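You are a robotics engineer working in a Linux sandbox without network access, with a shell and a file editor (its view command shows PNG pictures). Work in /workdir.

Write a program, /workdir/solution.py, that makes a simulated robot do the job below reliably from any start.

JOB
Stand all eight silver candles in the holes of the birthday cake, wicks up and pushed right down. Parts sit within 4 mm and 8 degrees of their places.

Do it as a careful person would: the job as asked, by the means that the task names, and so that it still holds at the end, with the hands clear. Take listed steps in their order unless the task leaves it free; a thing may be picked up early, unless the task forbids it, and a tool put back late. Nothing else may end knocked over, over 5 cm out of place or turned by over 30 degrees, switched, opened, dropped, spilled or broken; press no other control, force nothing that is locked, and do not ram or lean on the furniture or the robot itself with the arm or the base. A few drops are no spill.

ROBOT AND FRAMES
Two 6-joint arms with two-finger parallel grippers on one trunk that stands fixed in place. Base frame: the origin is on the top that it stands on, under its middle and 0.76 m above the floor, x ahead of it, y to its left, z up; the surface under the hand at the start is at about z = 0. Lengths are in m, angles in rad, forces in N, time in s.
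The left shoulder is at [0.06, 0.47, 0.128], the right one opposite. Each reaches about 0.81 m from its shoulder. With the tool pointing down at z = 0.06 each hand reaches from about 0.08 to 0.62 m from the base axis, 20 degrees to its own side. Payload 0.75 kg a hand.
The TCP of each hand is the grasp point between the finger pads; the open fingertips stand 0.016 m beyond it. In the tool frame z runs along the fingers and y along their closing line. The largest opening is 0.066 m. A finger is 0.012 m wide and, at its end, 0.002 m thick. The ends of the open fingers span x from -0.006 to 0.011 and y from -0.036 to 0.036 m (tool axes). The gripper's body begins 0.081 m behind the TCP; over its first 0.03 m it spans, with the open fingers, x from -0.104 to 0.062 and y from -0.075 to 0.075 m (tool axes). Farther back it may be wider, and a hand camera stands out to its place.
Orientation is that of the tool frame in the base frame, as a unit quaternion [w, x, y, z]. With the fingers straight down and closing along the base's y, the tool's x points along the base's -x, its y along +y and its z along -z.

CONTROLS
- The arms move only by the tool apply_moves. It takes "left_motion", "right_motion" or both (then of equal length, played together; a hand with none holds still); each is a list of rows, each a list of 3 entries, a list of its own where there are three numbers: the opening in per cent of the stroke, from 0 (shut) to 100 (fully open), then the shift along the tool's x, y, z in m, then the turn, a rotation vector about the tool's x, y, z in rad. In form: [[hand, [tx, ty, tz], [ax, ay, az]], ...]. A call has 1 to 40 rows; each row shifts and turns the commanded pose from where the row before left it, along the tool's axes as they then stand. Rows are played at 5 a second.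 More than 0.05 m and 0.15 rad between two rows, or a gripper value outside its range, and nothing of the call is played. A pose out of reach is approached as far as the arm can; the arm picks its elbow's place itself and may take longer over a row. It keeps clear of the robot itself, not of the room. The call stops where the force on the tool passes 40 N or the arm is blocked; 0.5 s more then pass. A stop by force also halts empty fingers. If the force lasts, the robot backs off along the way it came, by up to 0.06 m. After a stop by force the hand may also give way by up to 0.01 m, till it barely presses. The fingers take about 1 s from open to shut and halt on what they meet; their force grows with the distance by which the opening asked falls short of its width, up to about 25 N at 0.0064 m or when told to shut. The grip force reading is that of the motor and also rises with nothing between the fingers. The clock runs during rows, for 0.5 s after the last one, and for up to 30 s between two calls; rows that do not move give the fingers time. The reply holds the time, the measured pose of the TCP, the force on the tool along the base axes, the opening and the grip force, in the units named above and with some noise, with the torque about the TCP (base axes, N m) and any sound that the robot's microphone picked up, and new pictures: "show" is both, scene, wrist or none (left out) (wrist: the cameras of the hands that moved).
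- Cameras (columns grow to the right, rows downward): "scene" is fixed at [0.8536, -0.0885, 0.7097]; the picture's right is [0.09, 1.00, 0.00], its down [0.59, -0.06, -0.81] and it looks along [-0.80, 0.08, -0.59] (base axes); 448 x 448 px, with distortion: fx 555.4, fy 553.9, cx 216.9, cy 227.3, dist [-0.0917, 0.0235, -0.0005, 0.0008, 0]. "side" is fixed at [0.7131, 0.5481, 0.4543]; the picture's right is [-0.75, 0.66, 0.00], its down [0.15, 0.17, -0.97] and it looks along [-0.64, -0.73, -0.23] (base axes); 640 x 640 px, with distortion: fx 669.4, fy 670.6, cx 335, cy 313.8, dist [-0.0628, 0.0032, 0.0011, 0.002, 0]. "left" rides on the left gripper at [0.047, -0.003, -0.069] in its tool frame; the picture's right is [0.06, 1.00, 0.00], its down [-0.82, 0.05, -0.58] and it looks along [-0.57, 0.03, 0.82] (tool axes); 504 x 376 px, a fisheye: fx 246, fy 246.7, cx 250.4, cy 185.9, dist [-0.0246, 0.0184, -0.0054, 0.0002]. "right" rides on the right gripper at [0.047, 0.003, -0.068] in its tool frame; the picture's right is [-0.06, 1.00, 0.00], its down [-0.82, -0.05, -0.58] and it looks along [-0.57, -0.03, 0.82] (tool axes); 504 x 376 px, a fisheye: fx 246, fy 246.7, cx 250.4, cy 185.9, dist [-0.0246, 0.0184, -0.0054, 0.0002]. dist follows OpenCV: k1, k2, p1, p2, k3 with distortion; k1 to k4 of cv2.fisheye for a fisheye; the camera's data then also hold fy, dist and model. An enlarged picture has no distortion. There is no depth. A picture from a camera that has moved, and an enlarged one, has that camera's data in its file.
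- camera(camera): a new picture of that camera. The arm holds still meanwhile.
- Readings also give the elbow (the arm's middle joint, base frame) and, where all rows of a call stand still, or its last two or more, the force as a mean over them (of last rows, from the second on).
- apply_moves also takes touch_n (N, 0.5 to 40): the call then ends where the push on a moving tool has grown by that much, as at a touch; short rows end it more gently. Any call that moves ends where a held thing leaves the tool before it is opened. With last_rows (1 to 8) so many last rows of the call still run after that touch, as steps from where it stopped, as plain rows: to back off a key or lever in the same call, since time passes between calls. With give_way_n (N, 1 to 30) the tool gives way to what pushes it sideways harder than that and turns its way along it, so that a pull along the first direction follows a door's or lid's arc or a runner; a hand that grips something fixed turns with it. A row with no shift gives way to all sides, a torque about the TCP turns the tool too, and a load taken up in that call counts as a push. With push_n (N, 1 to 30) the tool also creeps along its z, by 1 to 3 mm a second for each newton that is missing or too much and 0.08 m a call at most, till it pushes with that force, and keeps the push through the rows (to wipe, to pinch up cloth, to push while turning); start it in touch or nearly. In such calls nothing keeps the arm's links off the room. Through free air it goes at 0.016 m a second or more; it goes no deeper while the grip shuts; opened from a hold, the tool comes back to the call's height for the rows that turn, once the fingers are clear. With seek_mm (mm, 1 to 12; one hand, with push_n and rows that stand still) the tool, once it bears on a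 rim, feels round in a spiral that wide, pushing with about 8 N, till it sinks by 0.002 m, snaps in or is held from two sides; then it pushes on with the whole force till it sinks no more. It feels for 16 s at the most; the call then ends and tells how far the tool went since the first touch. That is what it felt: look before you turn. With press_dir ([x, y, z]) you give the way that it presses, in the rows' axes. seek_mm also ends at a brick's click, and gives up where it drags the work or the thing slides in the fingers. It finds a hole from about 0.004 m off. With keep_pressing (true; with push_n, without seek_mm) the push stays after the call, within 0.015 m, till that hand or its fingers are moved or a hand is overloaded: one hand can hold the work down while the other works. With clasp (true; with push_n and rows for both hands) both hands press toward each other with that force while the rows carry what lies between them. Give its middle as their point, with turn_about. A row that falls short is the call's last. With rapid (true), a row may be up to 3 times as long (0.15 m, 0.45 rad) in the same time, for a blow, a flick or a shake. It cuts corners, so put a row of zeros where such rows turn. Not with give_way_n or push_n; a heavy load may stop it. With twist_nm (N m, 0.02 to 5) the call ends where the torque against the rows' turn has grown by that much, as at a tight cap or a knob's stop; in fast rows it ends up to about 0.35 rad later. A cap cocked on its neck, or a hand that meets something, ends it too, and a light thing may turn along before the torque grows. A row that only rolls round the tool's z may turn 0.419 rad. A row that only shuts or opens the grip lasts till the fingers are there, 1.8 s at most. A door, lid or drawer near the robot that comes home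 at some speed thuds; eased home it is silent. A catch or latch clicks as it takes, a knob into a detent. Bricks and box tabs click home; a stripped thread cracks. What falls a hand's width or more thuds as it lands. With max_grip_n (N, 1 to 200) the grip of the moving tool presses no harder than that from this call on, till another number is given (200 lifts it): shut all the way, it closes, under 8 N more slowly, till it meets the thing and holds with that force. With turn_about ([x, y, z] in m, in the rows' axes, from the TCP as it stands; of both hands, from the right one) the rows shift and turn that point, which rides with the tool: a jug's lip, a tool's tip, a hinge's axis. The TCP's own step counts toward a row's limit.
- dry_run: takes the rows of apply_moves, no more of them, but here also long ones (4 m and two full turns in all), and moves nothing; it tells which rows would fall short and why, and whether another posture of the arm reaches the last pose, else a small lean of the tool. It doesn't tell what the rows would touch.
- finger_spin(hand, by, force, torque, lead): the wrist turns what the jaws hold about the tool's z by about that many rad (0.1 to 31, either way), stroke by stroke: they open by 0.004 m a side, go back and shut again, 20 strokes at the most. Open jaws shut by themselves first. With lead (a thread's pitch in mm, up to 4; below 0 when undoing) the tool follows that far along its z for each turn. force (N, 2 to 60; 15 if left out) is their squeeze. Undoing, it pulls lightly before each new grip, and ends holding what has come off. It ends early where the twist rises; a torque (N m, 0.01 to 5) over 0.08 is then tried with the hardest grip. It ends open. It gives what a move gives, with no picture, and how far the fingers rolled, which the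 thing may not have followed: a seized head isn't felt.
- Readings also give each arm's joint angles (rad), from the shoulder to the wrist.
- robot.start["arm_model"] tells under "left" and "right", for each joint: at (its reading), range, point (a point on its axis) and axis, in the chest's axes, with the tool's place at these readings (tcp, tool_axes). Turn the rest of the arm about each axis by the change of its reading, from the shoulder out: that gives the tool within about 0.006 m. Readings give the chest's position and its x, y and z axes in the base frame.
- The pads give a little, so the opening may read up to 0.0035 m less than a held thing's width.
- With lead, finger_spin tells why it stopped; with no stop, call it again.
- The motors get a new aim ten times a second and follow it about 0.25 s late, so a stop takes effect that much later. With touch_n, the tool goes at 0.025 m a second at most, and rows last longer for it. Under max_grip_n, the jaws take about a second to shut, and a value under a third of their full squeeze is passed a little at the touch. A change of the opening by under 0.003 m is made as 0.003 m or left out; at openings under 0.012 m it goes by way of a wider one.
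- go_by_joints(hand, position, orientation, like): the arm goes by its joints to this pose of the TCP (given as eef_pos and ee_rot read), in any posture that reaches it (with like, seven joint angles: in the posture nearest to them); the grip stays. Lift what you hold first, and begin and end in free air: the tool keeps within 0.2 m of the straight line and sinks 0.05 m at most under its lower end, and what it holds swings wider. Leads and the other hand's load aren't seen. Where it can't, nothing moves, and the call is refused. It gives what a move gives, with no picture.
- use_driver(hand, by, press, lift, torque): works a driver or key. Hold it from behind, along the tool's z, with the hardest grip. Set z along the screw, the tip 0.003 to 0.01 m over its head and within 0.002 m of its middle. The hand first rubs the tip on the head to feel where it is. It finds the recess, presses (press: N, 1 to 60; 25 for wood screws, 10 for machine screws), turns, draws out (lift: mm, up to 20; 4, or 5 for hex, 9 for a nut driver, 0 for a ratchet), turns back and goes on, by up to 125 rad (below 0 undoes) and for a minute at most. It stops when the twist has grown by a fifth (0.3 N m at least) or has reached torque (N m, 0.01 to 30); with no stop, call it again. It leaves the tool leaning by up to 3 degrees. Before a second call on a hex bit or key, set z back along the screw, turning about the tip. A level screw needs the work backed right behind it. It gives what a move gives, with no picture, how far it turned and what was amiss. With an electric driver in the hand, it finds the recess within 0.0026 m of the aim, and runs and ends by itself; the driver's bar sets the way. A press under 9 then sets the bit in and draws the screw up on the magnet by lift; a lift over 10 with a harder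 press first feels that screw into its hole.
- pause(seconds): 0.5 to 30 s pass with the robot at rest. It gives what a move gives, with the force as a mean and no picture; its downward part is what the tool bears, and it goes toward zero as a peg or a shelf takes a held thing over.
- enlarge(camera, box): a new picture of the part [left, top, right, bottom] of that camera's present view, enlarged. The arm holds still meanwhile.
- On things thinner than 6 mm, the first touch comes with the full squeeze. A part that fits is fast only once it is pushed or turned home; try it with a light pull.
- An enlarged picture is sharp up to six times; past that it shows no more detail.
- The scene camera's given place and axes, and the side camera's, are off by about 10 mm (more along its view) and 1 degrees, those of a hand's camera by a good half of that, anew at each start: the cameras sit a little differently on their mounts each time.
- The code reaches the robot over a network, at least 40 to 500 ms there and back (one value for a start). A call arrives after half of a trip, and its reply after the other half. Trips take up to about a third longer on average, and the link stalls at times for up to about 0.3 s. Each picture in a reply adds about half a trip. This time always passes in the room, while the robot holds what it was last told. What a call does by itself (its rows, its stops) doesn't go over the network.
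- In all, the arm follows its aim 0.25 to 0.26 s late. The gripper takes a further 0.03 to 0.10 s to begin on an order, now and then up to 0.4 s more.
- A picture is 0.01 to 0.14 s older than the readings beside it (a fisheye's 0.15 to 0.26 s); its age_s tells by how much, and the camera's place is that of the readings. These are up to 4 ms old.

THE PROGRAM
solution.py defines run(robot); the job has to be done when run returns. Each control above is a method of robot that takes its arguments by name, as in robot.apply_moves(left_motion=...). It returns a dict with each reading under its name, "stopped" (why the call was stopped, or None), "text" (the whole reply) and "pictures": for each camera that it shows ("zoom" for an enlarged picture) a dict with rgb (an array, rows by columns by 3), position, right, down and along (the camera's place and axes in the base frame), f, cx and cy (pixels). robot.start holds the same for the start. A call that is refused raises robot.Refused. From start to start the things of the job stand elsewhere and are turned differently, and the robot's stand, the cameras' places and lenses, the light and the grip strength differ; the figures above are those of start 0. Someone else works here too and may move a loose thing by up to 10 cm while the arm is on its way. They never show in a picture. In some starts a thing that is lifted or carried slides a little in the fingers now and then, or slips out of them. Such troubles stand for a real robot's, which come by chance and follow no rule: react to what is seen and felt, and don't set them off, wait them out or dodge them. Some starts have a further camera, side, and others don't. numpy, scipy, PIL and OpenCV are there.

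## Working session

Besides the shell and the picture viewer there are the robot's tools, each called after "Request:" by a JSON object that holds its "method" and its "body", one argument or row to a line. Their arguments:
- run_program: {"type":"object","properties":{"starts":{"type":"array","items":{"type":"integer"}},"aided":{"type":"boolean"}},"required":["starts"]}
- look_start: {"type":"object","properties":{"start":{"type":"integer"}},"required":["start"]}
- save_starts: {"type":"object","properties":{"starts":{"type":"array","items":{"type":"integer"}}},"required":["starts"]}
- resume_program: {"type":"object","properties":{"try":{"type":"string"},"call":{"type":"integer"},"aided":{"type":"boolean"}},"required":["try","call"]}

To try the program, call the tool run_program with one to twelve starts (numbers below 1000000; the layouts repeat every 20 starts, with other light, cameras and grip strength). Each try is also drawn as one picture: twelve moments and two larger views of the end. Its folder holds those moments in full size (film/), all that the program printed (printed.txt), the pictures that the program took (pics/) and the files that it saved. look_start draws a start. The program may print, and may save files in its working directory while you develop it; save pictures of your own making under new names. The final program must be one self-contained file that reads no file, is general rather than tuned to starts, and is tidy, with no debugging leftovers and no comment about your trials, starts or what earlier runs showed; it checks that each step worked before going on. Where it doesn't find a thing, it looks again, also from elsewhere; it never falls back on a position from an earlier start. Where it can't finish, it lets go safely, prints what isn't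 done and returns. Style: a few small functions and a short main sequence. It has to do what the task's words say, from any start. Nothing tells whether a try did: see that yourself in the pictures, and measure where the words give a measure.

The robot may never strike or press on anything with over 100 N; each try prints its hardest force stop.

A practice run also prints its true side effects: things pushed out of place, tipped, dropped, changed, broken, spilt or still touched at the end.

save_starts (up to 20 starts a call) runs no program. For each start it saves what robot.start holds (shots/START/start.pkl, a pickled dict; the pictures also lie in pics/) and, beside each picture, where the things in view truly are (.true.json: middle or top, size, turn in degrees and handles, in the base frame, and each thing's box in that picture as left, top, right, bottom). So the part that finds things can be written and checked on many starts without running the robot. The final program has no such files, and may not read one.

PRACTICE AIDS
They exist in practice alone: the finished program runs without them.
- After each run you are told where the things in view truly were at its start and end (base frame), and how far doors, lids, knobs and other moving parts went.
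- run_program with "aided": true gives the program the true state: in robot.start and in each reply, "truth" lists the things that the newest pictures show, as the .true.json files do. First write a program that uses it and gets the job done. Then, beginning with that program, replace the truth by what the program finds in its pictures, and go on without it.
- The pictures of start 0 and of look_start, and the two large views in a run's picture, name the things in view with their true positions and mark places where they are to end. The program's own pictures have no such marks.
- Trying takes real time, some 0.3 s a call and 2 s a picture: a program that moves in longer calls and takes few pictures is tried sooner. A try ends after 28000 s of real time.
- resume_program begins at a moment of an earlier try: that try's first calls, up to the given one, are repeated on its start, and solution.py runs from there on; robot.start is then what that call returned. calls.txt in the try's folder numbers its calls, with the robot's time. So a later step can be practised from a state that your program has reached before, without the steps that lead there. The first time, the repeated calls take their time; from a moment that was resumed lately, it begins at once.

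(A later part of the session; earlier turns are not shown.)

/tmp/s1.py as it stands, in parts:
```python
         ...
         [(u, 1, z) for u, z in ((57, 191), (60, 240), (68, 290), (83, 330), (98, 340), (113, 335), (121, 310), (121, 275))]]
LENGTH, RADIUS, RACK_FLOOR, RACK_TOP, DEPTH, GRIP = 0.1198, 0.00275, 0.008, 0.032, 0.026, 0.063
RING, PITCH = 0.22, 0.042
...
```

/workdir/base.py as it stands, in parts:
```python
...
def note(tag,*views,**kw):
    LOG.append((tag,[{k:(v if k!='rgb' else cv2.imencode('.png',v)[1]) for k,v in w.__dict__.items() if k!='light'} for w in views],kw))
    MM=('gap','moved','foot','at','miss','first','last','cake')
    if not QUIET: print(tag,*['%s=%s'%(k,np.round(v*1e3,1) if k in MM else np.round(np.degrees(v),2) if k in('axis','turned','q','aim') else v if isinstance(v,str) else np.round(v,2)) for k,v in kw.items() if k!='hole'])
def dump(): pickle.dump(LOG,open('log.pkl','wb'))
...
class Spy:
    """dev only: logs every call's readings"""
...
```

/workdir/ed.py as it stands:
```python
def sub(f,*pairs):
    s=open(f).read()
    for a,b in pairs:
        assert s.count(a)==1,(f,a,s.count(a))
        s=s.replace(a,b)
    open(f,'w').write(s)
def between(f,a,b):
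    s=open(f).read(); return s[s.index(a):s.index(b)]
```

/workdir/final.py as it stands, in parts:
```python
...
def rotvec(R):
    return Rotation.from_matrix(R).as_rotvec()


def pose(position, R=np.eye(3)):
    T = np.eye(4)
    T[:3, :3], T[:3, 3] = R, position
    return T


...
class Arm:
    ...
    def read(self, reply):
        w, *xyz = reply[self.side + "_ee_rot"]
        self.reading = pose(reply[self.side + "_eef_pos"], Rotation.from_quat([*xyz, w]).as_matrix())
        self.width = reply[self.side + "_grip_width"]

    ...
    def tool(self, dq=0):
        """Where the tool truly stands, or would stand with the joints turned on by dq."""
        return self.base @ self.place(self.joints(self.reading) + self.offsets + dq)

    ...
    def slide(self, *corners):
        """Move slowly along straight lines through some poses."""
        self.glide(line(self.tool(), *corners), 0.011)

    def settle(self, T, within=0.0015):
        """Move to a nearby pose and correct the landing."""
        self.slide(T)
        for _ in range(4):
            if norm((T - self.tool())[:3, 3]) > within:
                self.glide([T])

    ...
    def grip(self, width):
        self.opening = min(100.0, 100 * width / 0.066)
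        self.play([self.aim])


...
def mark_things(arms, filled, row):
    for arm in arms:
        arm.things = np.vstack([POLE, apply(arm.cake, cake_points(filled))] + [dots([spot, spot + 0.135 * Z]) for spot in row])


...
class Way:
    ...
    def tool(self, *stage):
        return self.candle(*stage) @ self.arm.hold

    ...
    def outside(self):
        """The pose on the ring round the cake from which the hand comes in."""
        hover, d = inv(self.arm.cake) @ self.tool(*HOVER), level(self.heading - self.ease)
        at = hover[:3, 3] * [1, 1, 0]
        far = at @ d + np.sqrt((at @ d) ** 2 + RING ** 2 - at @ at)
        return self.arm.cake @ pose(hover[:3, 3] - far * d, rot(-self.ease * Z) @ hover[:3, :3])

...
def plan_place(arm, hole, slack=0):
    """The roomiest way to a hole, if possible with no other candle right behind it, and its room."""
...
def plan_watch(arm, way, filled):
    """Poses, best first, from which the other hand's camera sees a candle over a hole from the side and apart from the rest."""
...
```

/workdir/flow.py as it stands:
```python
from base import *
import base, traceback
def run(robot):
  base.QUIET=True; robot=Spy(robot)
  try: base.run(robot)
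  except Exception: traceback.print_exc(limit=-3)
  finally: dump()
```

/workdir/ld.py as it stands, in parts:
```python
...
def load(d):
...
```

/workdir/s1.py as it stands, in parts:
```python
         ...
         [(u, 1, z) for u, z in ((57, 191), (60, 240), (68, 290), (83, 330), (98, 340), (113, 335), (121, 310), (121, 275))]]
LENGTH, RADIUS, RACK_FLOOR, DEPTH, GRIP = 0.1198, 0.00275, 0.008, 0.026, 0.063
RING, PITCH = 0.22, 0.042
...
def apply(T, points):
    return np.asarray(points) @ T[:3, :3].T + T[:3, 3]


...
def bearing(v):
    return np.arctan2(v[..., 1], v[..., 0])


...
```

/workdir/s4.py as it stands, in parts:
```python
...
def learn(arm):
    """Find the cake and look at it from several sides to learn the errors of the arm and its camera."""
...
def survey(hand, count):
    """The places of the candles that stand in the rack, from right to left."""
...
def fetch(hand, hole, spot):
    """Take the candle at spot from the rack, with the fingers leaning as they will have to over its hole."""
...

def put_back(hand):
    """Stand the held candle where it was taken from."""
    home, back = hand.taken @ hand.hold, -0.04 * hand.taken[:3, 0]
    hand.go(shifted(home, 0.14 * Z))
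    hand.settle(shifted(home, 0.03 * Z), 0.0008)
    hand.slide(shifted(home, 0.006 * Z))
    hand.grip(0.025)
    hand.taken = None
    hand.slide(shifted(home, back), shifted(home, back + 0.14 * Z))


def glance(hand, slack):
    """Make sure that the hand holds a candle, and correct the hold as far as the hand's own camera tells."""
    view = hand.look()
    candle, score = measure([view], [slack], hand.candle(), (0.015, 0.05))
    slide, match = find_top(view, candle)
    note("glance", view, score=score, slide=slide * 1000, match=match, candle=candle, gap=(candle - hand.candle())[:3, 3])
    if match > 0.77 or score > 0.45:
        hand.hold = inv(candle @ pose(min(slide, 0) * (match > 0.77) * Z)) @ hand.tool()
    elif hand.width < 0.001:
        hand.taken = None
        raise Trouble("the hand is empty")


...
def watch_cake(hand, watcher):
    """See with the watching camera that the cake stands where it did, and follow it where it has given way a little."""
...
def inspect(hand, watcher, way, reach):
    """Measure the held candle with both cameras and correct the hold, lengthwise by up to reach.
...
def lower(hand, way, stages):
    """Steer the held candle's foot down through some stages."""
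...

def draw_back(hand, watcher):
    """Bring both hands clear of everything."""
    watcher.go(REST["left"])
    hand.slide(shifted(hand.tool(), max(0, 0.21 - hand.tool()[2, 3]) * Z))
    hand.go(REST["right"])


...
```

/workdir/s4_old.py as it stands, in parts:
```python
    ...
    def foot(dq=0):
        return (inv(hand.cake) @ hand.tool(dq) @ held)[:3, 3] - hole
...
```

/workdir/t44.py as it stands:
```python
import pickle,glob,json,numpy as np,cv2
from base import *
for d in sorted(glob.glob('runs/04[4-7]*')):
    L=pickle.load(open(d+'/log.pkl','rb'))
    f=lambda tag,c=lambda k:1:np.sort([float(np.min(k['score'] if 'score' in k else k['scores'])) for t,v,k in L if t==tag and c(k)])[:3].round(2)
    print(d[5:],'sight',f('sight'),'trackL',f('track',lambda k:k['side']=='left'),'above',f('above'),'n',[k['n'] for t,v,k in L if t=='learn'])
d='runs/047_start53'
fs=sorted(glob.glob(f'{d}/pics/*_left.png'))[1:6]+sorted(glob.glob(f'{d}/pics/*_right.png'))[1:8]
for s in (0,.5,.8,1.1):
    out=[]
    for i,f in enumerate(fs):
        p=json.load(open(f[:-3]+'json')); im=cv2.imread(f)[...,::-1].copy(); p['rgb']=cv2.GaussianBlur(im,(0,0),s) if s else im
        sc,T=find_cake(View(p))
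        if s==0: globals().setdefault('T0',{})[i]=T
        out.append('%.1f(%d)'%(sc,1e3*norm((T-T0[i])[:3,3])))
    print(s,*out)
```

Request:
{"method": "run_program", "body": {
  "starts": [53,55,56,57,58,59]
}}

```text
start 53: the program ran to its end; ended at 1011 s after 579 calls; force stops 0; side effects: none; picture: runs/048_start53/film.png
truly, at the start (base frame, m): silver birthday candle middle [0.222, 0.095, 0.072], turned 179.0 degrees; silver birthday candle middle [0.221, 0.053, 0.072], turned 179.0 degrees; silver birthday candle middle [0.22, 0.011, 0.072], turned 179.0 degrees; silver birthday candle middle [0.219, -0.031, 0.072], turned 179.0 degrees; silver birthday candle middle [0.218, -0.073, 0.072], turned 179.0 degrees; silver birthday candle middle [0.217, -0.115, 0.072], turned 179.0 degrees; silver birthday candle middle [0.216, -0.157, 0.072], turned 179.0 degrees; silver birthday candle middle [0.215, -0.199, 0.072], turned 179.0 degrees; pearl cake pick middle [0.496, -0.188, 0.242], turned -90.0 degrees; chocolate birthday cake middle [0.47, -0.12, 0.157], turned 0.0 degrees; pearl cake pick middle [0.496, -0.04, 0.237], turned 90.0 degrees; pearl cake pick middle [0.561, -0.116, 0.252], turned 0.0 degrees; greeting card middle [0.501, 0.47, 0.074], turned -85.0 degrees; glass cake stand middle [0.47, -0.12, 0.053], turned 180.0 degrees; black mobile phone middle [0.29, 0.39, 0.005], turned -80.0 degrees; phone side button middle [0.324, 0.358, 0.005], slid to -0.0 (shut 0.0, open 0.001)
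truly, at the end (base frame, m): silver birthday candle middle [0.397, -0.153, 0.229], turned 144.0 degrees; silver birthday candle middle [0.398, -0.085, 0.229], turned 154.0 degrees; silver birthday candle middle [0.43, -0.189, 0.229], turned 165.0 degrees; silver birthday candle middle [0.429, -0.121, 0.229], turned 170.0 degrees; silver birthday candle middle [0.43, -0.052, 0.229], turned -177.0 degrees; silver birthday candle middle [0.472, -0.2, 0.229], turned -158.0 degrees; silver birthday candle middle [0.472, -0.04, 0.229], turned -176.0 degrees; silver birthday candle middle [0.52, -0.189, 0.229], turned -170.0 degrees; pearl cake pick middle [0.507, -0.187, 0.241], turned -78.0 degrees; chocolate birthday cake middle [0.47, -0.12, 0.157], turned 0.0 degrees; pearl cake pick middle [0.561, -0.123, 0.252], turned -11.0 degrees; pearl cake pick middle [0.508, -0.041, 0.236], turned 79.0 degrees; greeting card middle [0.501, 0.47, 0.074], turned -85.0 degrees; lighter safety slide middle [0.285, -0.33, 0.011], slid to -0.0 (shut 0.0, open 0.008); glass cake stand middle [0.47, -0.12, 0.053], turned -180.0 degrees; red candle lighter middle [0.305, -0.354, 0.011], turned 20.0 degrees
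truly, parts that move: phone side button slides from 0 (shut) to 1 (open) mm: -0 at the start, -0 to -0 on the way, -0 at the end; lighter safety slide slides from 0 (shut) to 8 (open) mm: -0 at the start, -0 to -0 on the way, -0 at the end; lighter trigger slides from 0 (shut) to 7 (open) mm: -0 at the start, -0 to -0 on the way, -0 at the end; camera battery flap turns from 0 (shut) to 110 (open) degrees: 0 at the start, 0 to 0 on the way, 0 at the end; camera shutter button slides from 0 (shut) to 2 (open) mm: -0 at the start, -0 to -0 on the way, -0 at the end; camera power button slides from 0 (shut) to 2 (open) mm: -0 at the start, -0 to -0 on the way, -0 at the end; candle box lid turns from 0 (shut) to 170 (open) degrees: -0 at the start, -0 to -0 on the way, -0 at the end

start 55: the program ran to its end; ended at 1185 s after 571 calls; force stops 0; side effects: none; picture: runs/048_start55/film.png
truly, at the start (base frame, m): silver birthday candle middle [0.229, 0.114, 0.072], turned -179.0 degrees; silver birthday candle middle [0.23, 0.072, 0.072], turned -179.0 degrees; silver birthday candle middle [0.231, 0.03, 0.072], turned -179.0 degrees; silver birthday candle middle [0.232, -0.012, 0.072], turned -179.0 degrees; silver birthday candle middle [0.233, -0.054, 0.072], turned -179.0 degrees; silver birthday candle middle [0.234, -0.096, 0.072], turned -179.0 degrees; silver birthday candle middle [0.235, -0.138, 0.072], turned -179.0 degrees; silver birthday candle middle [0.236, -0.18, 0.072], turned -179.0 degrees; pearl cake pick middle [0.496, -0.188, 0.242], turned -90.0 degrees; chocolate birthday cake middle [0.47, -0.12, 0.157], turned 0.0 degrees; pearl cake pick middle [0.496, -0.04, 0.237], turned 90.0 degrees; pearl cake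 pick middle [0.561, -0.116, 0.252], turned 0.0 degrees; greeting card middle [0.501, 0.47, 0.074], turned -85.0 degrees; glass cake stand middle [0.47, -0.12, 0.053], turned 180.0 degrees; black mobile phone middle [0.29, 0.39, 0.005], turned -80.0 degrees; phone side button middle [0.324, 0.358, 0.005], slid to -0.0 (shut 0.0, open 0.001)
truly, at the end (base frame, m): silver birthday candle middle [0.398, -0.156, 0.229], turned 152.0 degrees; silver birthday candle middle [0.397, -0.086, 0.229], turned 155.0 degrees; silver birthday candle middle [0.429, -0.189, 0.229], turned 169.0 degrees; silver birthday candle middle [0.43, -0.121, 0.229], turned 160.0 degrees; silver birthday candle middle [0.429, -0.053, 0.229], turned -179.0 degrees; silver birthday candle middle [0.472, -0.2, 0.229], turned 163.0 degrees; silver birthday candle middle [0.472, -0.041, 0.229], turned 179.0 degrees; silver birthday candle middle [0.52, -0.188, 0.229], turned -153.0 degrees; pearl cake pick middle [0.484, -0.187, 0.241], turned -101.0 degrees; chocolate birthday cake middle [0.469, -0.12, 0.157], turned 0.0 degrees; pearl cake pick middle [0.56, -0.123, 0.252], turned -11.0 degrees; greeting card middle [0.501, 0.47, 0.074], turned -85.0 degrees; pearl cake pick middle [0.507, -0.041, 0.236], turned 79.0 degrees; lighter safety slide middle [0.285, -0.33, 0.011], slid to -0.0 (shut 0.0, open 0.008); glass cake stand middle [0.47, -0.12, 0.053], turned -180.0 degrees; black mobile phone middle [0.29, 0.39, 0.005], turned -80.0 degrees
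truly, parts that move: phone side button slides from 0 (shut) to 1 (open) mm: -0 at the start, -0 to -0 on the way, -0 at the end; lighter safety slide slides from 0 (shut) to 8 (open) mm: -0 at the start, -0 to -0 on the way, -0 at the end; lighter trigger slides from 0 (shut) to 7 (open) mm: -0 at the start, -0 to -0 on the way, -0 at the end; camera shutter button slides from 0 (shut) to 2 (open) mm: -0 at the start, -0 to -0 on the way, -0 at the end; camera power button slides from 0 (shut) to 2 (open) mm: -0 at the start, -0 to -0 on the way, -0 at the end; camera battery flap turns from 0 (shut) to 110 (open) degrees: 0 at the start, 0 to 0 on the way, 0 at the end; candle box lid turns from 0 (shut) to 170 (open) degrees: -0 at the start, -0 to -0 on the way, -0 at the end

start 56: the program ran to its end; ended at 1236 s after 636 calls; force stops 0; side effects: none; picture: runs/048_start56/film.png
truly, at the start (base frame, m): silver birthday candle middle [0.204, 0.186, 0.072], turned 179.0 degrees; silver birthday candle middle [0.203, 0.144, 0.072], turned 179.0 degrees; silver birthday candle middle [0.202, 0.102, 0.072], turned 179.0 degrees; silver birthday candle middle [0.202, 0.06, 0.072], turned 179.0 degrees; silver birthday candle middle [0.201, 0.018, 0.072], turned 179.0 degrees; silver birthday candle middle [0.2, -0.024, 0.072], turned 179.0 degrees; silver birthday candle middle [0.2, -0.066, 0.072], turned 179.0 degrees; silver birthday candle middle [0.199, -0.108, 0.072], turned 179.0 degrees; blue flip cap middle [0.172, -0.621, 0.197], turned to 170.0 degrees (shut 0.0, open 170.0); camera power button middle [0.242, -0.448, 0.06], slid to -0.0 (shut 0.0, open 0.002); camera shutter button middle [0.218, -0.441, 0.06],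 slid to -0.0 (shut 0.0, open 0.002); blue shaker lid middle [0.124, -0.629, 0.179], turned 180.0 degrees; pearl cake pick middle [0.496, 0.011, 0.237], turned 90.0 degrees; black compact camera middle [0.25, -0.45, 0.03], turned -15.0 degrees; camera battery flap middle [0.2, -0.437, 0.029], turned to 0.0 degrees (shut 0.0, open 110.0); camera wrist strap middle [0.359, -0.472, 0.002]
truly, at the end (base frame, m): silver birthday candle middle [0.396, -0.108, 0.229], turned 134.0 degrees; silver birthday candle middle [0.395, -0.038, 0.229], turned 136.0 degrees; silver birthday candle middle [0.429, -0.14, 0.229], turned 150.0 degrees; silver birthday candle middle [0.427, -0.072, 0.229], turned 151.0 degrees; silver birthday candle middle [0.427, -0.004, 0.229], turned 178.0 degrees; silver birthday candle middle [0.471, -0.151, 0.229], turned 163.0 degrees; silver birthday candle middle [0.469, 0.009, 0.229], turned -160.0 degrees; silver birthday candle middle [0.52, -0.138, 0.229], turned 169.0 degrees; pearl cake pick middle [0.484, -0.138, 0.241], turned -101.0 degrees; chocolate birthday cake middle [0.468, -0.071, 0.157], turned 1.0 degrees; lighter safety slide middle [0.285, -0.28, 0.011], slid to -0.0 (shut 0.0, open 0.008); red candle lighter middle [0.305, -0.304, 0.011], turned 20.0 degrees; pearl cake pick middle [0.48, 0.008, 0.236], turned 103.0 degrees; lighter trigger middle [0.29, -0.313, 0.011], slid to -0.0 (shut 0.0, open 0.007); pearl cake pick middle [0.559, -0.073, 0.252], turned -11.0 degrees; greeting card middle [0.501, 0.52, 0.074], turned -85.0 degrees
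truly, parts that move: blue flip cap turns from 0 (shut) to 170 (open) degrees: 170 at the start, 170 to 170 on the way, 170 at the end; camera power button slides from 0 (shut) to 2 (open) mm: -0 at the start, -0 to -0 on the way, -0 at the end; camera shutter button slides from 0 (shut) to 2 (open) mm: -0 at the start, -0 to -0 on the way, -0 at the end; camera battery flap turns from 0 (shut) to 110 (open) degrees: 0 at the start, 0 to 0 on the way, 0 at the end; lighter safety slide slides from 0 (shut) to 8 (open) mm: -0 at the start, -0 to -0 on the way, -0 at the end; lighter trigger slides from 0 (shut) to 7 (open) mm: -0 at the start, -0 to -0 on the way, -0 at the end; phone side button slides from 0 (shut) to 1 (open) mm: -0 at the start, -0 to -0 on the way, -0 at the end; candle box lid turns from 0 (shut) to 170 (open) degrees: -0 at the start, -0 to -0 on the way, -0 at the end

start 57: the program ran to its end; ended at 1118 s after 572 calls; force stops 0; side effects: none; picture: runs/048_start57/film.png
truly, at the start (base frame, m): silver birthday candle middle [0.215, 0.179, 0.072], turned 178.0 degrees; silver birthday candle middle [0.213, 0.137, 0.072], turned 178.0 degrees; silver birthday candle middle [0.211, 0.095, 0.072], turned 178.0 degrees; silver birthday candle middle [0.21, 0.053, 0.072], turned 178.0 degrees; silver birthday candle middle [0.208, 0.011, 0.072], turned 178.0 degrees; silver birthday candle middle [0.207, -0.031, 0.072], turned 178.0 degrees; silver birthday candle middle [0.205, -0.073, 0.072], turned 178.0 degrees; silver birthday candle middle [0.203, -0.115, 0.072], turned 178.0 degrees; blue flip cap middle [0.172, -0.621, 0.197], turned to 170.0 degrees (shut 0.0, open 170.0); camera power button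 middle [0.242, -0.448, 0.06], slid to -0.0 (shut 0.0, open 0.002); blue shaker lid middle [0.124, -0.629, 0.179], turned 180.0 degrees; camera shutter button middle [0.218, -0.441, 0.06], slid to -0.0 (shut 0.0, open 0.002); pearl cake pick middle [0.496, 0.011, 0.237], turned 90.0 degrees; black compact camera middle [0.25, -0.45, 0.03], turned -15.0 degrees; camera battery flap middle [0.2, -0.437, 0.029], turned to 0.0 degrees (shut 0.0, open 110.0); camera wrist strap middle [0.359, -0.472, 0.002]
truly, at the end (base frame, m): silver birthday candle middle [0.397, -0.105, 0.229], turned 136.0 degrees; silver birthday candle middle [0.396, -0.036, 0.229], turned 125.0 degrees; silver birthday candle middle [0.429, -0.139, 0.229], turned 143.0 degrees; silver birthday candle middle [0.429, -0.07, 0.229], turned 151.0 degrees; silver birthday candle middle [0.429, -0.002, 0.229], turned 163.0 degrees; silver birthday candle middle [0.472, -0.15, 0.229], turned -179.0 degrees; silver birthday candle middle [0.47, 0.009, 0.229], turned -179.0 degrees; silver birthday candle middle [0.519, -0.139, 0.229], turned -180.0 degrees; pearl cake pick middle [0.506, -0.137, 0.241], turned -79.0 degrees; chocolate birthday cake middle [0.469, -0.07, 0.157], turned 0.0 degrees; pearl cake pick middle [0.483, 0.009, 0.236], turned 101.0 degrees; pearl cake pick middle [0.56, -0.073, 0.252], turned -11.0 degrees; lighter safety slide middle [0.285, -0.28, 0.011], slid to -0.0 (shut 0.0, open 0.008); red candle lighter middle [0.305, -0.304, 0.011], turned 20.0 degrees; lighter trigger middle [0.29, -0.313, 0.011], slid to -0.0 (shut 0.0, open 0.007); greeting card middle [0.501, 0.52, 0.074], turned -85.0 degrees
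truly, parts that move: blue flip cap turns from 0 (shut) to 170 (open) degrees: 170 at the start, 170 to 170 on the way, 170 at the end; camera power button slides from 0 (shut) to 2 (open) mm: -0 at the start, -0 to -0 on the way, -0 at the end; camera shutter button slides from 0 (shut) to 2 (open) mm: -0 at the start, -0 to -0 on the way, -0 at the end; camera battery flap turns from 0 (shut) to 110 (open) degrees: 0 at the start, 0 to 0 on the way, 0 at the end; lighter safety slide slides from 0 (shut) to 8 (open) mm: -0 at the start, -0 to -0 on the way, -0 at the end; lighter trigger slides from 0 (shut) to 7 (open) mm: -0 at the start, -0 to -0 on the way, -0 at the end; phone side button slides from 0 (shut) to 1 (open) mm: -0 at the start, -0 to -0 on the way, -0 at the end; candle box lid turns from 0 (shut) to 170 (open) degrees: -0 at the start, -0 to -0 on the way, -0 at the end

start 58: the program ran to its end; ended at 1104 s after 569 calls; force stops 0; side effects: none; picture: runs/048_start58/film.png
truly, at the start (base frame, m): silver birthday candle middle [0.126, 0.107, 0.072], turned -158.0 degrees; silver birthday candle middle [0.142, 0.068, 0.072], turned -158.0 degrees; silver birthday candle middle [0.157, 0.029, 0.072], turned -158.0 degrees; silver birthday candle middle [0.173, -0.01, 0.072], turned -158.0 degrees; silver birthday candle middle [0.188, -0.049, 0.072], turned -158.0 degrees; silver birthday candle middle [0.204, -0.088, 0.072], turned -158.0 degrees; silver birthday candle middle [0.219, -0.127, 0.072], turned -158.0 degrees; silver birthday candle middle [0.235, -0.166, 0.072], turned -158.0 degrees; pearl cake pick middle [0.496, -0.138, 0.242], turned -90.0 degrees; pearl cake pick middle [0.496, 0.01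, 0.237], turned 90.0 degrees; chocolate birthday cake middle [0.47, -0.07, 0.157], turned 0.0 degrees; greeting card middle [0.501, 0.52, 0.074], turned -85.0 degrees; pearl cake pick middle [0.561, -0.066, 0.252], turned 0.0 degrees; black mobile phone middle [0.29, 0.44, 0.005], turned -80.0 degrees; glass cake stand middle [0.47, -0.07, 0.053], turned 180.0 degrees; wooden candle block middle [0.18, -0.029, 0.016], turned -68.0 degrees
truly, at the end (base frame, m): silver birthday candle middle [0.398, -0.105, 0.229], turned 82.0 degrees; silver birthday candle middle [0.398, -0.036, 0.229], turned 82.0 degrees; silver birthday candle middle [0.429, -0.139, 0.229], turned 152.0 degrees; silver birthday candle middle [0.429, -0.071, 0.229], turned -178.0 degrees; silver birthday candle middle [0.43, -0.003, 0.229], turned -178.0 degrees; silver birthday candle middle [0.471, -0.15, 0.229], turned -171.0 degrees; silver birthday candle middle [0.472, 0.009, 0.229], turned -175.0 degrees; silver birthday candle middle [0.519, -0.138, 0.229], turned -165.0 degrees; pearl cake pick middle [0.489, -0.138, 0.242], turned -96.0 degrees; chocolate birthday cake middle [0.47, -0.071, 0.157], turned 0.0 degrees; lighter safety slide middle [0.285, -0.28, 0.011], slid to -0.0 (shut 0.0, open 0.008); pearl cake pick middle [0.484, 0.009, 0.236], turned 101.0 degrees; pearl cake pick middle [0.561, -0.074, 0.252], turned -11.0 degrees; red candle lighter middle [0.305, -0.304, 0.011], turned 20.0 degrees; lighter trigger middle [0.289, -0.314, 0.011], slid to -0.0 (shut 0.0, open 0.007); greeting card middle [0.501, 0.52, 0.074], turned -85.0 degrees
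truly, parts that move: lighter safety slide slides from 0 (shut) to 8 (open) mm: -0 at the start, -0 to -0 on the way, -0 at the end; lighter trigger slides from 0 (shut) to 7 (open) mm: -0 at the start, -0 to -0 on the way, -0 at the end; phone side button slides from 0 (shut) to 1 (open) mm: -0 at the start, -0 to -0 on the way, -0 at the end; camera shutter button slides from 0 (shut) to 2 (open) mm: -0 at the start, -0 to -0 on the way, -0 at the end; camera power button slides from 0 (shut) to 2 (open) mm: -0 at the start, -0 to -0 on the way, -0 at the end; camera battery flap turns from 0 (shut) to 110 (open) degrees: 0 at the start, 0 to 0 on the way, 0 at the end; candle box lid turns from 0 (shut) to 170 (open) degrees: -0 at the start, -0 to -0 on the way, -0 at the end

start 59: the program ran to its end; ended at 1079 s after 647 calls; force stops 0; side effects: none; picture: runs/048_start59/film.png
truly, at the start (base frame, m): silver birthday candle middle [0.251, 0.138, 0.072], turned 160.0 degrees; silver birthday candle middle [0.236, 0.099, 0.072], turned 160.0 degrees; silver birthday candle middle [0.221, 0.059, 0.072], turned 160.0 degrees; silver birthday candle middle [0.207, 0.02, 0.072], turned 160.0 degrees; silver birthday candle middle [0.192, -0.019, 0.072], turned 160.0 degrees; silver birthday candle middle [0.178, -0.059, 0.072], turned 160.0 degrees; silver birthday candle middle [0.163, -0.098, 0.072], turned 160.0 degrees; silver birthday candle middle [0.148, -0.137, 0.072], turned 160.0 degrees; pearl cake pick middle [0.496, -0.138, 0.242], turned -90.0 degrees; pearl cake pick middle [0.496, 0.011, 0.237], turned 90.0 degrees; chocolate birthday cake middle [0.47, -0.07, 0.157], turned 0.0 degrees; pearl cake pick middle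 [0.561, -0.066, 0.252], turned 0.0 degrees; glass cake stand middle [0.47, -0.07, 0.053], turned -180.0 degrees; wooden candle block middle [0.2, 0.0, 0.016], turned -110.0 degrees; lighter safety slide middle [0.285, -0.28, 0.011], slid to -0.0 (shut 0.0, open 0.008); red candle lighter middle [0.305, -0.304, 0.011], turned 20.0 degrees
truly, at the end (base frame, m): silver birthday candle middle [0.397, -0.106, 0.229], turned 146.0 degrees; silver birthday candle middle [0.398, -0.035, 0.229], turned 134.0 degrees; silver birthday candle middle [0.43, -0.138, 0.229], turned 126.0 degrees; silver birthday candle middle [0.429, -0.071, 0.229], turned 148.0 degrees; silver birthday candle middle [0.43, -0.002, 0.229], turned 152.0 degrees; silver birthday candle middle [0.472, -0.151, 0.229], turned 154.0 degrees; silver birthday candle middle [0.472, 0.01, 0.229], turned 170.0 degrees; silver birthday candle middle [0.52, -0.138, 0.229], turned 90.0 degrees; pearl cake pick middle [0.484, -0.137, 0.241], turned -101.0 degrees; chocolate birthday cake middle [0.47, -0.07, 0.157], turned 0.0 degrees; lighter safety slide middle [0.285, -0.28, 0.011], slid to -0.0 (shut 0.0, open 0.008); red candle lighter middle [0.305, -0.304, 0.011], turned 20.0 degrees; lighter trigger middle [0.29, -0.313, 0.011], slid to -0.0 (shut 0.0, open 0.007); pearl cake pick middle [0.56, -0.06, 0.252], turned 11.0 degrees; greeting card middle [0.501, 0.52, 0.074], turned -85.0 degrees; pearl cake pick middle [0.508, 0.009, 0.236], turned 79.0 degrees
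truly, parts that move: lighter safety slide slides from 0 (shut) to 8 (open) mm: -0 at the start, -0 to -0 on the way, -0 at the end; phone side button slides from 0 (shut) to 1 (open) mm: -0 at the start, -0 to -0 on the way, -0 at the end; lighter trigger slides from 0 (shut) to 7 (open) mm: -0 at the start, -0 to -0 on the way, -0 at the end; camera shutter button slides from 0 (shut) to 2 (open) mm: -0 at the start, -0 to -0 on the way, -0 at the end; camera battery flap turns from 0 (shut) to 110 (open) degrees: 0 at the start, 0 to 0 on the way, 0 at the end; camera power button slides from 0 (shut) to 2 (open) mm: -0 at the start, -0 to -0 on the way, -0 at the end; candle box lid turns from 0 (shut) to 170 (open) degrees: -0 at the start, -0 to -0 on the way, -0 at the end
```

```bash
cd /workdir; rm -rf bak4; mkdir bak4; cp s?.py final.py bak4/; python rep.py 048; sed -i "s/runs\/04\[4-7\]\*/runs\/048*/; /^d='runs/,\$d" t44.py; python t44.py
```

```text
048_start53: | H LOST-right(0.9) LOST-right(2.4) D D 2.7/1.0 | G LOST-right(2.4) D 1.4/1.0 | F LOST-right(3.9) D 1.6/0.9 | E slide5(0.68) slide5(0.71) LOST-right(3.8) D 2.8/0.9 LOST-right(5.0) STAND2.0(0.85) STAND0.0(0.86) | D D 2.4/1.3 | C D 2.6/1.2 | B D 1.4/1.1 | A D 2.7/1.0
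048_start55: | H LOST-right(2.8) D 5.9/0.4 | G D 2.5/0.7 sunk1.3@5 | F D 2.5/0.8 | E D 2.9/0.9 | D D 2.1/0.5 | C D 2.4/0.9 | B D 2.5/1.2 | A D 2.6/0.8
048_start56: | H LOST-right(2.4) LOST-right(3.7) D 2.7/0.6 | G LOST-right(0.8) LOST-right(0.9) D -0.2/0.7 MISSED D 2.5/1.0 sunk2.7@3 MISSED D 4.3/0.2 | F D 2.0/0.7 | E D 2.9/0.5 | D D 2.8/1.0 | C D 2.7/0.7 | B D 3.2/0.9 | A slide-2(0.60) D 2.3/0.8
048_start57: | H LOST-right(1.4) D D 5.4/0.4 | G D 2.9/0.6 | F D 2.7/0.7 | E D 3.8/0.9 | D D 2.9/1.4 | C D 1.7/0.9 sunk1.5@6 | B D 4.2/0.9 | A slide-2(0.70) D 2.5/1.3
048_start58: | H LOST-right(2.2) LOST-right(4.9) D 2.5/0.3 STAND0.8(0.87) | G LOST-right(4.3) D 1.5/0.8 | F D 2.1/0.6 | E D 2.3/0.8 | D D 2.7/0.8 | C D 1.8/0.9 | B D 3.1/0.8 | A D 3.1/0.9
048_start59: | H D 1.5/0.3 sunk2.6@6 MISSED D 1.7/0.2 | G LOST-right(1.0) LOST-right(0.9) D LOST-right(0.8) 0.2/1.9 MISSED LOST-right(0.9) LOST-right(4.8) D 2.7/1.1 | F D 3.6/0.5 | E D LOST-right(4.5) 2.8/1.0 STAND0.3(0.88) | D D 2.9/0.6 | C D 3.6/0.9 sunk1.9@6 | B D 3.3/0.8 | A D 3.4/0.9
048_start53 sight [14.65 15.25 16.76] trackL [13.92 14.37 14.38] above [0.46 0.47 0.48] n [5, 7]
048_start55 sight [ 2.62 16.8  17.19] trackL [14.01 14.14 14.23] above [0.48 0.52 0.54] n [4, 7]
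048_start56 sight [ 5.77 15.9  16.72] trackL [12.34 13.81 13.85] above [0.57 0.58 0.6 ] n [4, 7]
048_start57 sight [16.69 18.04 18.19] trackL [13.15 13.55 13.58] above [0.55 0.55 0.57] n [5, 7]
048_start58 sight [ 6.92 14.87 17.05] trackL [14.45 14.52 14.61] above [0.46 0.52 0.52] n [4, 7]
048_start59 sight [ 5.98  7.37 16.92] trackL [14.6  14.75 14.81] above [0.49 0.52 0.52] n [5, 6]
```

View /workdir/runs/048_start56/film.png

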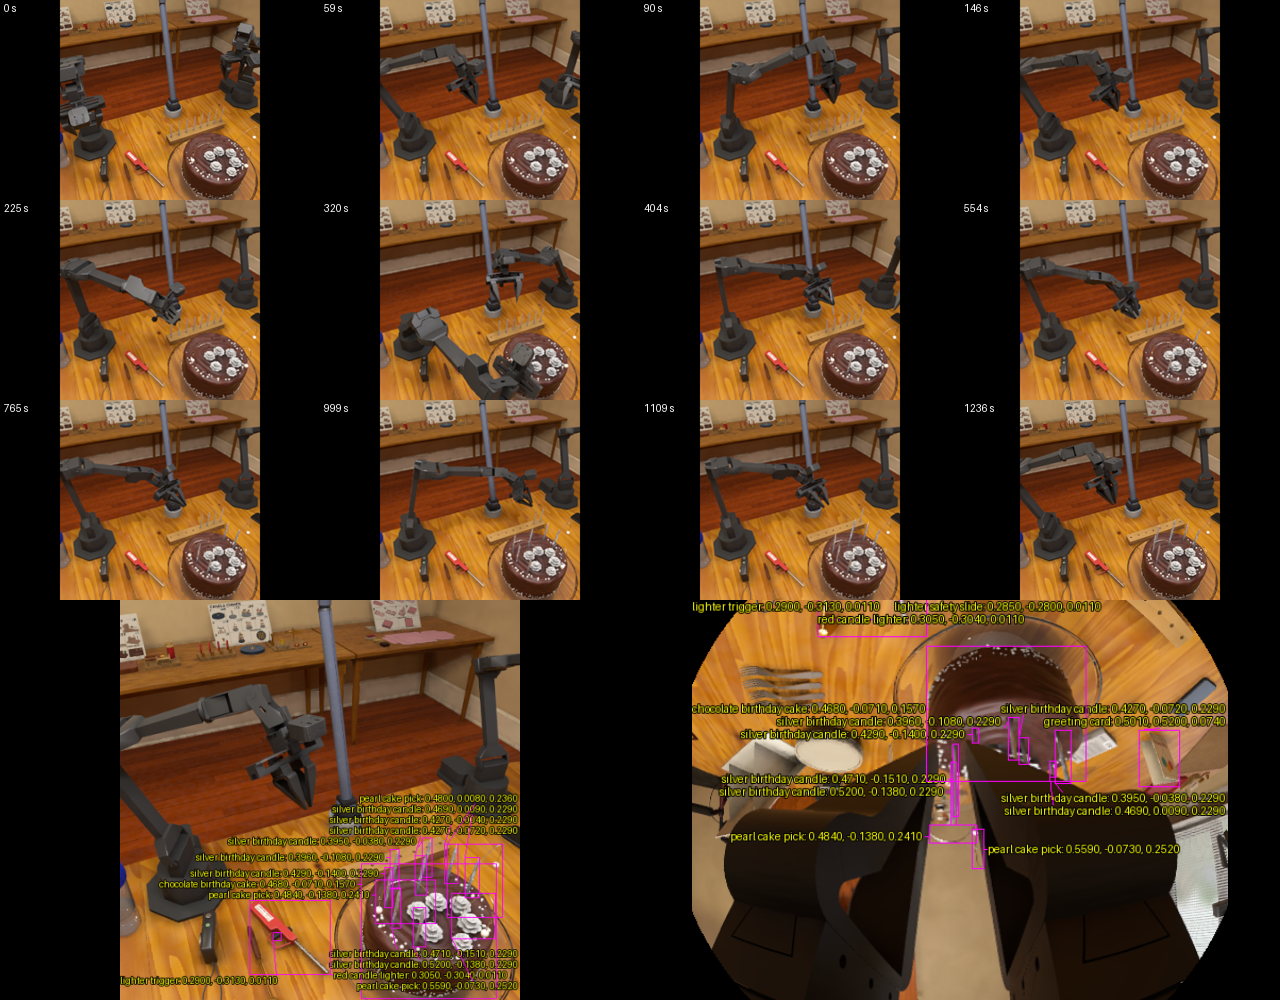

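```bash
cd /workdir && cat > flow_P.py <<'E'
from base import *
import base, traceback
def run(robot):
  base.QUIET=True; robot=Spy(robot)
  try:
    hand, watcher = Arm(robot, "right"), Arm(robot, "left")
    draw_back(hand, watcher); hand.grip(0); learn(watcher); learn(hand)
    row=survey(hand,8); hole=HOLES[4]
    for n in range(8):
        note('hole',name='D')
        mark_things([hand, watcher], [], row[:n]+row[n+1:]); fetch(hand,hole,row[n])
        way, room = plan_place(hand, hole)
        hand.go(way.outside()); watcher.go(plan_watch(watcher, way, [])[0])
        watch_cake(hand, watcher); glance(hand,.002)
        hand.settle(way.tool(*HOVER),.005); inspect(hand,watcher,way,.012)
        hand.slide(way.outside()); watcher.go(REST['left'])
        put_back(hand)
    hand.go(REST['right'])
  except Exception: traceback.print_exc(limit=-3)
  finally: dump()
E
cp flow_P.py flow.py
```

```text
(no output)
```

Request:
{"method": "run_program", "body": {
  "starts": [55],
  "aided": true
}}

```text
start 55: the program ran to its end; ended at 652 s after 262 calls; force stops 0; side effects: none; picture: runs/049_start55/film.png
truly, at the start (base frame, m): silver birthday candle middle [0.229, 0.114, 0.072], turned -179.0 degrees; silver birthday candle middle [0.23, 0.072, 0.072], turned -179.0 degrees; silver birthday candle middle [0.231, 0.03, 0.072], turned -179.0 degrees; silver birthday candle middle [0.232, -0.012, 0.072], turned -179.0 degrees; silver birthday candle middle [0.233, -0.054, 0.072], turned -179.0 degrees; silver birthday candle middle [0.234, -0.096, 0.072], turned -179.0 degrees; silver birthday candle middle [0.235, -0.138, 0.072], turned -179.0 degrees; silver birthday candle middle [0.236, -0.18, 0.072], turned -179.0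 degrees; pearl cake pick middle [0.496, -0.188, 0.242], turned -90.0 degrees; chocolate birthday cake middle [0.47, -0.12, 0.157], turned 0.0 degrees; pearl cake pick middle [0.496, -0.04, 0.237], turned 90.0 degrees; pearl cake pick middle [0.561, -0.116, 0.252], turned 0.0 degrees; greeting card middle [0.501, 0.47, 0.074], turned -85.0 degrees; glass cake stand middle [0.47, -0.12, 0.053], turned 180.0 degrees; black mobile phone middle [0.29, 0.39, 0.005], turned -80.0 degrees; phone side button middle [0.324, 0.358, 0.005], slid to -0.0 (shut 0.0, open 0.001)
truly, at the end (base frame, m): silver birthday candle middle [0.229, 0.114, 0.072], turned -179.0 degrees; silver birthday candle middle [0.23, 0.072, 0.072], turned -179.0 degrees; silver birthday candle middle [0.231, 0.03, 0.072], turned -179.0 degrees; silver birthday candle middle [0.299, -0.003, 0.02], turned -34.0 degrees; silver birthday candle middle [0.233, -0.053, 0.072], turned -179.0 degrees; silver birthday candle middle [0.234, -0.095, 0.072], turned -170.0 degrees; silver birthday candle middle [0.275, -0.138, 0.077], turned -164.0 degrees; silver birthday candle middle [0.236, -0.18, 0.072], turned -177.0 degrees; wooden candle block middle [0.233, -0.032, 0.016], turned -89.0 degrees; chocolate birthday cake middle [0.47, -0.12, 0.157], turned 0.0 degrees; pearl cake pick middle [0.496, -0.04, 0.237], turned 90.0 degrees; glass cake stand middle [0.47, -0.12, 0.053], turned 180.0 degrees; greeting card middle [0.501, 0.47, 0.074], turned -85.0 degrees; pearl cake pick middle [0.496, -0.188, 0.242], turned -90.0 degrees; black mobile phone middle [0.29, 0.39, 0.005], turned -80.0 degrees; phone side button middle [0.324, 0.358, 0.005], slid to -0.0 (shut 0.0, open 0.001)
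truly, parts that move: phone side button slides from 0 (shut) to 1 (open) mm: -0 at the start, -0 to -0 on the way, -0 at the end; lighter safety slide slides from 0 (shut) to 8 (open) mm: -0 at the start, -0 to -0 on the way, -0 at the end; lighter trigger slides from 0 (shut) to 7 (open) mm: -0 at the start, -0 to -0 on the way, -0 at the end; camera shutter button slides from 0 (shut) to 2 (open) mm: -0 at the start, -0 to -0 on the way, -0 at the end; camera power button slides from 0 (shut) to 2 (open) mm: -0 at the start, -0 to -0 on the way, -0 at the end; camera battery flap turns from 0 (shut) to 110 (open) degrees: 0 at the start, 0 to 0 on the way, 0 at the end
Traceback (most recent call last):
  File "/workdir/flow.py", line 11, in run
    mark_things([hand, watcher], [], row[:n]+row[n+1:]); fetch(hand,hole,row[n])
                                                         ~~~~~^^^^^^^^^^^^^^^^^^
  File "<string>", line 715, in fetch
  File "<string>", line 598, in plan_pick
base.Trouble: a candle is out of reach
```

```bash
cd /workdir && cat > t45.py <<'E'
import pickle,glob,json,numpy as np,cv2
from base import *
import sys
d='runs/'+sys.argv[1]
L=pickle.load(open(d+'/log.pkl','rb'))
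class Rb:
    start=dict(L[0][2])
    def go_by_joints(s,**k): return s.start
Rb.start['pictures']={k:dict(p,rgb=np.zeros((376,504,3),np.uint8)) for k,p in L[0][2]['cams'].items()}
A=Arm(Rb(),'right'); A.__dict__.update([e[2]['state'] for e in L if e[0]=='learn' and e[2]['side']=='right'][-1])
G=None; st=0
for t,v,kw in L:
    if t=='call' and kw['name'] in('apply_moves','pause'):
        A.read(kw['reply'])
        if st==1 and kw['name']=='pause': G=A.tool(); st=2; foot=inv(G)@pose(at+RACK_FLOOR*Z); print('grasp; foot in tool',foot[:3,3]*1e3)
        elif st==2 and 'right_motion' in kw['args'] and A.tool()[2,3]<.115:
            T=A.tool(); print('    tool-grasp',(T-G)[:3,3]*1e3,'rot',np.degrees(rotvec(T[:3,:3]@G[:3,:3].T)),'foot if unshifted',((T@foot)-(G@foot))[:3,3]*1e3,'w',A.width)
            if A.width>.01: st=0
    if t=='above': at=kw['at']
    if t=='grasp': st=1
    if t in('glance','measure'): print('  ',t,kw['gap']*1e3,round(kw['slide'],1))
E
python t45.py 049_start55 | head -48
```

```text
grasp; foot in tool [51.87  0.15 35.9 ]
    tool-grasp [ 0.25  0.22 28.87] rot [-0.17 -0.1  -0.14] foot if unshifted [ 0.36  0.03 28.87] w 0.0042
   glance [ 0.13 -0.68 -0.  ] -2.2
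   glance [ 0.05 -0.27 -0.01] -0.2
   measure [0.43 0.15 0.76] 0.6
    tool-grasp [-0.96  1.23 33.83] rot [0.43 0.32 0.33] foot if unshifted [-1.32  1.7  33.83] w 0.0046
    tool-grasp [ 0.04  0.53 31.91] rot [ 0.48  0.08 -0.18] foot if unshifted [-0.05  1.05 31.91] w 0.0046
    tool-grasp [-0.68  0.45  7.4 ] rot [ 0.47  0.34 -0.01] foot if unshifted [-1.05  0.97  7.4 ] w 0.0046
    tool-grasp [-0.66 -0.26  6.5 ] rot [ 0.19  0.51 -0.  ] foot if unshifted [-1.22 -0.04  6.5 ] w 0.0255
grasp; foot in tool [51.22 -1.81 35.45]
    tool-grasp [ 0.55 -1.05 27.96] rot [-0.4  -0.24  0.02] foot if unshifted [ 0.81 -1.48 27.97] w 0.0042
   glance [-0.06 -0.74  0.  ] -3.5
   glance [-0.01  0.06  0.  ] -0.5
   measure [1.37 0.32 2.75] 2.2
    tool-grasp [-3.    0.19 31.66] rot [ 0.33 -0.75  0.13] foot if unshifted [-2.18  0.55 31.65] w 0.0046
    tool-grasp [-3.   -1.71 30.56] rot [ 0.17 -0.75  0.18] foot if unshifted [-2.18 -1.53 30.56] w 0.0046
    tool-grasp [-2.99 -2.01 30.76] rot [-0.03 -0.76  0.07] foot if unshifted [-2.17 -2.04 30.76] w 0.0046
    tool-grasp [-2.59 -0.3  32.77] rot [ 0.18 -1.01 -0.08] foot if unshifted [-1.49 -0.1  32.77] w 0.0046
    tool-grasp [-3.   -1.   32.37] rot [ 0.18 -1.01 -0.08] foot if unshifted [-1.9  -0.8  32.37] w 0.0046
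    tool-grasp [ 1.12 -0.17 15.9 ] rot [ 0.52 -1.97  0.27] foot if unshifted [ 3.27  0.4  15.91] w 0.0046
    tool-grasp [ 1.12 -0.37 15.6 ] rot [ 0.52 -1.97  0.27] foot if unshifted [ 3.26  0.2  15.61] w 0.0245
grasp; foot in tool [51.86 -1.22 36.97]
    tool-grasp [ 0.11 -0.86 28.83] rot [-0.1  -0.08  0.17] foot if unshifted [ 0.2  -0.96 28.83] w 0.0046
   glance [-0.11 -1.22  0.01] -1.7
   glance [-0.03  0.18  0.  ] -0.5
   measure [0.7  0.31 1.49] 1.2
    tool-grasp [-1.78  0.05 30.43] rot [ 0.02 -0.08 -0.03] foot if unshifted [-1.69  0.07 30.43] w 0.0046
    tool-grasp [-1.21  1.05 29.62] rot [ 0.42 -0.23  0.18] foot if unshifted [-0.95  1.52 29.62] w 0.0046
    tool-grasp [-1.61 -0.34 30.63] rot [ 0.47 -0.23  0.08] foot if unshifted [-1.35  0.18 30.63] w 0.0046
    tool-grasp [ 2.1   2.51 16.6 ] rot [ 1.07 -1.45  0.43] foot if unshifted [ 3.72  3.71 16.62] w 0.0042
    tool-grasp [ 2.2   2.41 16.5 ] rot [ 1.07 -1.45  0.43] foot if unshifted [ 3.82  3.61 16.52] w 0.0252
grasp; foot in tool [53.41  0.26 35.64]
    tool-grasp [-0.13  0.54 27.53] rot [-0.29  0.05 -0.45] foot if unshifted [-0.18  0.23 27.53] w 0.0046
   glance [-0.    0.03  0.  ] -1.7
   glance [ 0.07 -0.38 -0.01] -0.7
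   measure [0.58 0.31 1.46] 1.2
    tool-grasp [-2.82  1.66 30.54] rot [-0.91  0.08 -0.01] foot if unshifted [-2.91  0.63 30.55] w 0.0046
    tool-grasp [-2.45  1.96 30.03] rot [-0.39 -0.12  0.  ] foot if unshifted [-2.31  1.53 30.03] w 0.0046
    tool-grasp [-2.36 -0.73 30.34] rot [-0.37 -0.27  0.01] foot if unshifted [-2.06 -1.15 30.33] w 0.0046
    tool-grasp [-0.26  0.27 32.26] rot [-0.38 -0.28  0.01] foot if unshifted [ 0.05 -0.15 32.25] w 0.0046
    tool-grasp [-0.36  0.47 31.95] rot [-0.38 -0.28  0.01] foot if unshifted [-0.05  0.05 31.95] w 0.0046
    tool-grasp [-0.99  1.45  7.85] rot [-0.42 -0.47  0.14] foot if unshifted [-0.46  0.98  7.84] w 0.0046
    tool-grasp [-1.39  1.54  6.44] rot [-0.58 -0.38  0.19] foot if unshifted [-0.96  0.89  6.44] w 0.0255
grasp; foot in tool [51.35 -1.64 35.63]
    tool-grasp [ 0.86 -0.44 27.73] rot [-0.46 -0.27 -0.05] foot if unshifted [ 1.16 -0.94 27.75] w 0.0046
   glance [ 0.33 -1.21  0.  ] -3.7
   glance [-0.13  0.64  0.02] -0.5
   measure [-0.55 -0.32  1.9 ] 2.0
```

```bash
cd /workdir && python - <<'E'
from ed import *
sub('s4.py',(between('s4.py','def put_back','def glance'),''),
('def draw_back(hand, watcher):','''def put_back(hand):
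    """Stand the held candle in the hole of the rack that it was taken from."""
    taken = inv(hand.cake) @ hand.taken
    way = Way(hand, apply(taken, (RACK_TOP - RACK_FLOOR) * Z), bearing(taken[:3, 0]), 0)
    hand.go(way.tool(0, 0, 115))
    hand.slide(way.tool(*HOVER))
    lower(hand, way, NEAR + DIP + [DRAWN] + SINK[:-1])
    hand.grip(0.025)
    hand.taken = None
    hand.slide(way.tool(0, 40, -18), way.tool(0, 40, 115))


def draw_back(hand, watcher):'''))
sub('s1.py',('LENGTH, RADIUS, RACK_FLOOR, DEPTH, GRIP = 0.1198, 0.00275, 0.008, 0.026, 0.063','LENGTH, RADIUS, RACK_FLOOR, RACK_TOP, DEPTH, GRIP = 0.1198, 0.00275, 0.008, 0.032, 0.026, 0.063'))
sub('flow_P.py',('for n in range(8):','for n in range(7):'))
E
cp flow_P.py flow.py
```

```text
(no output)
```

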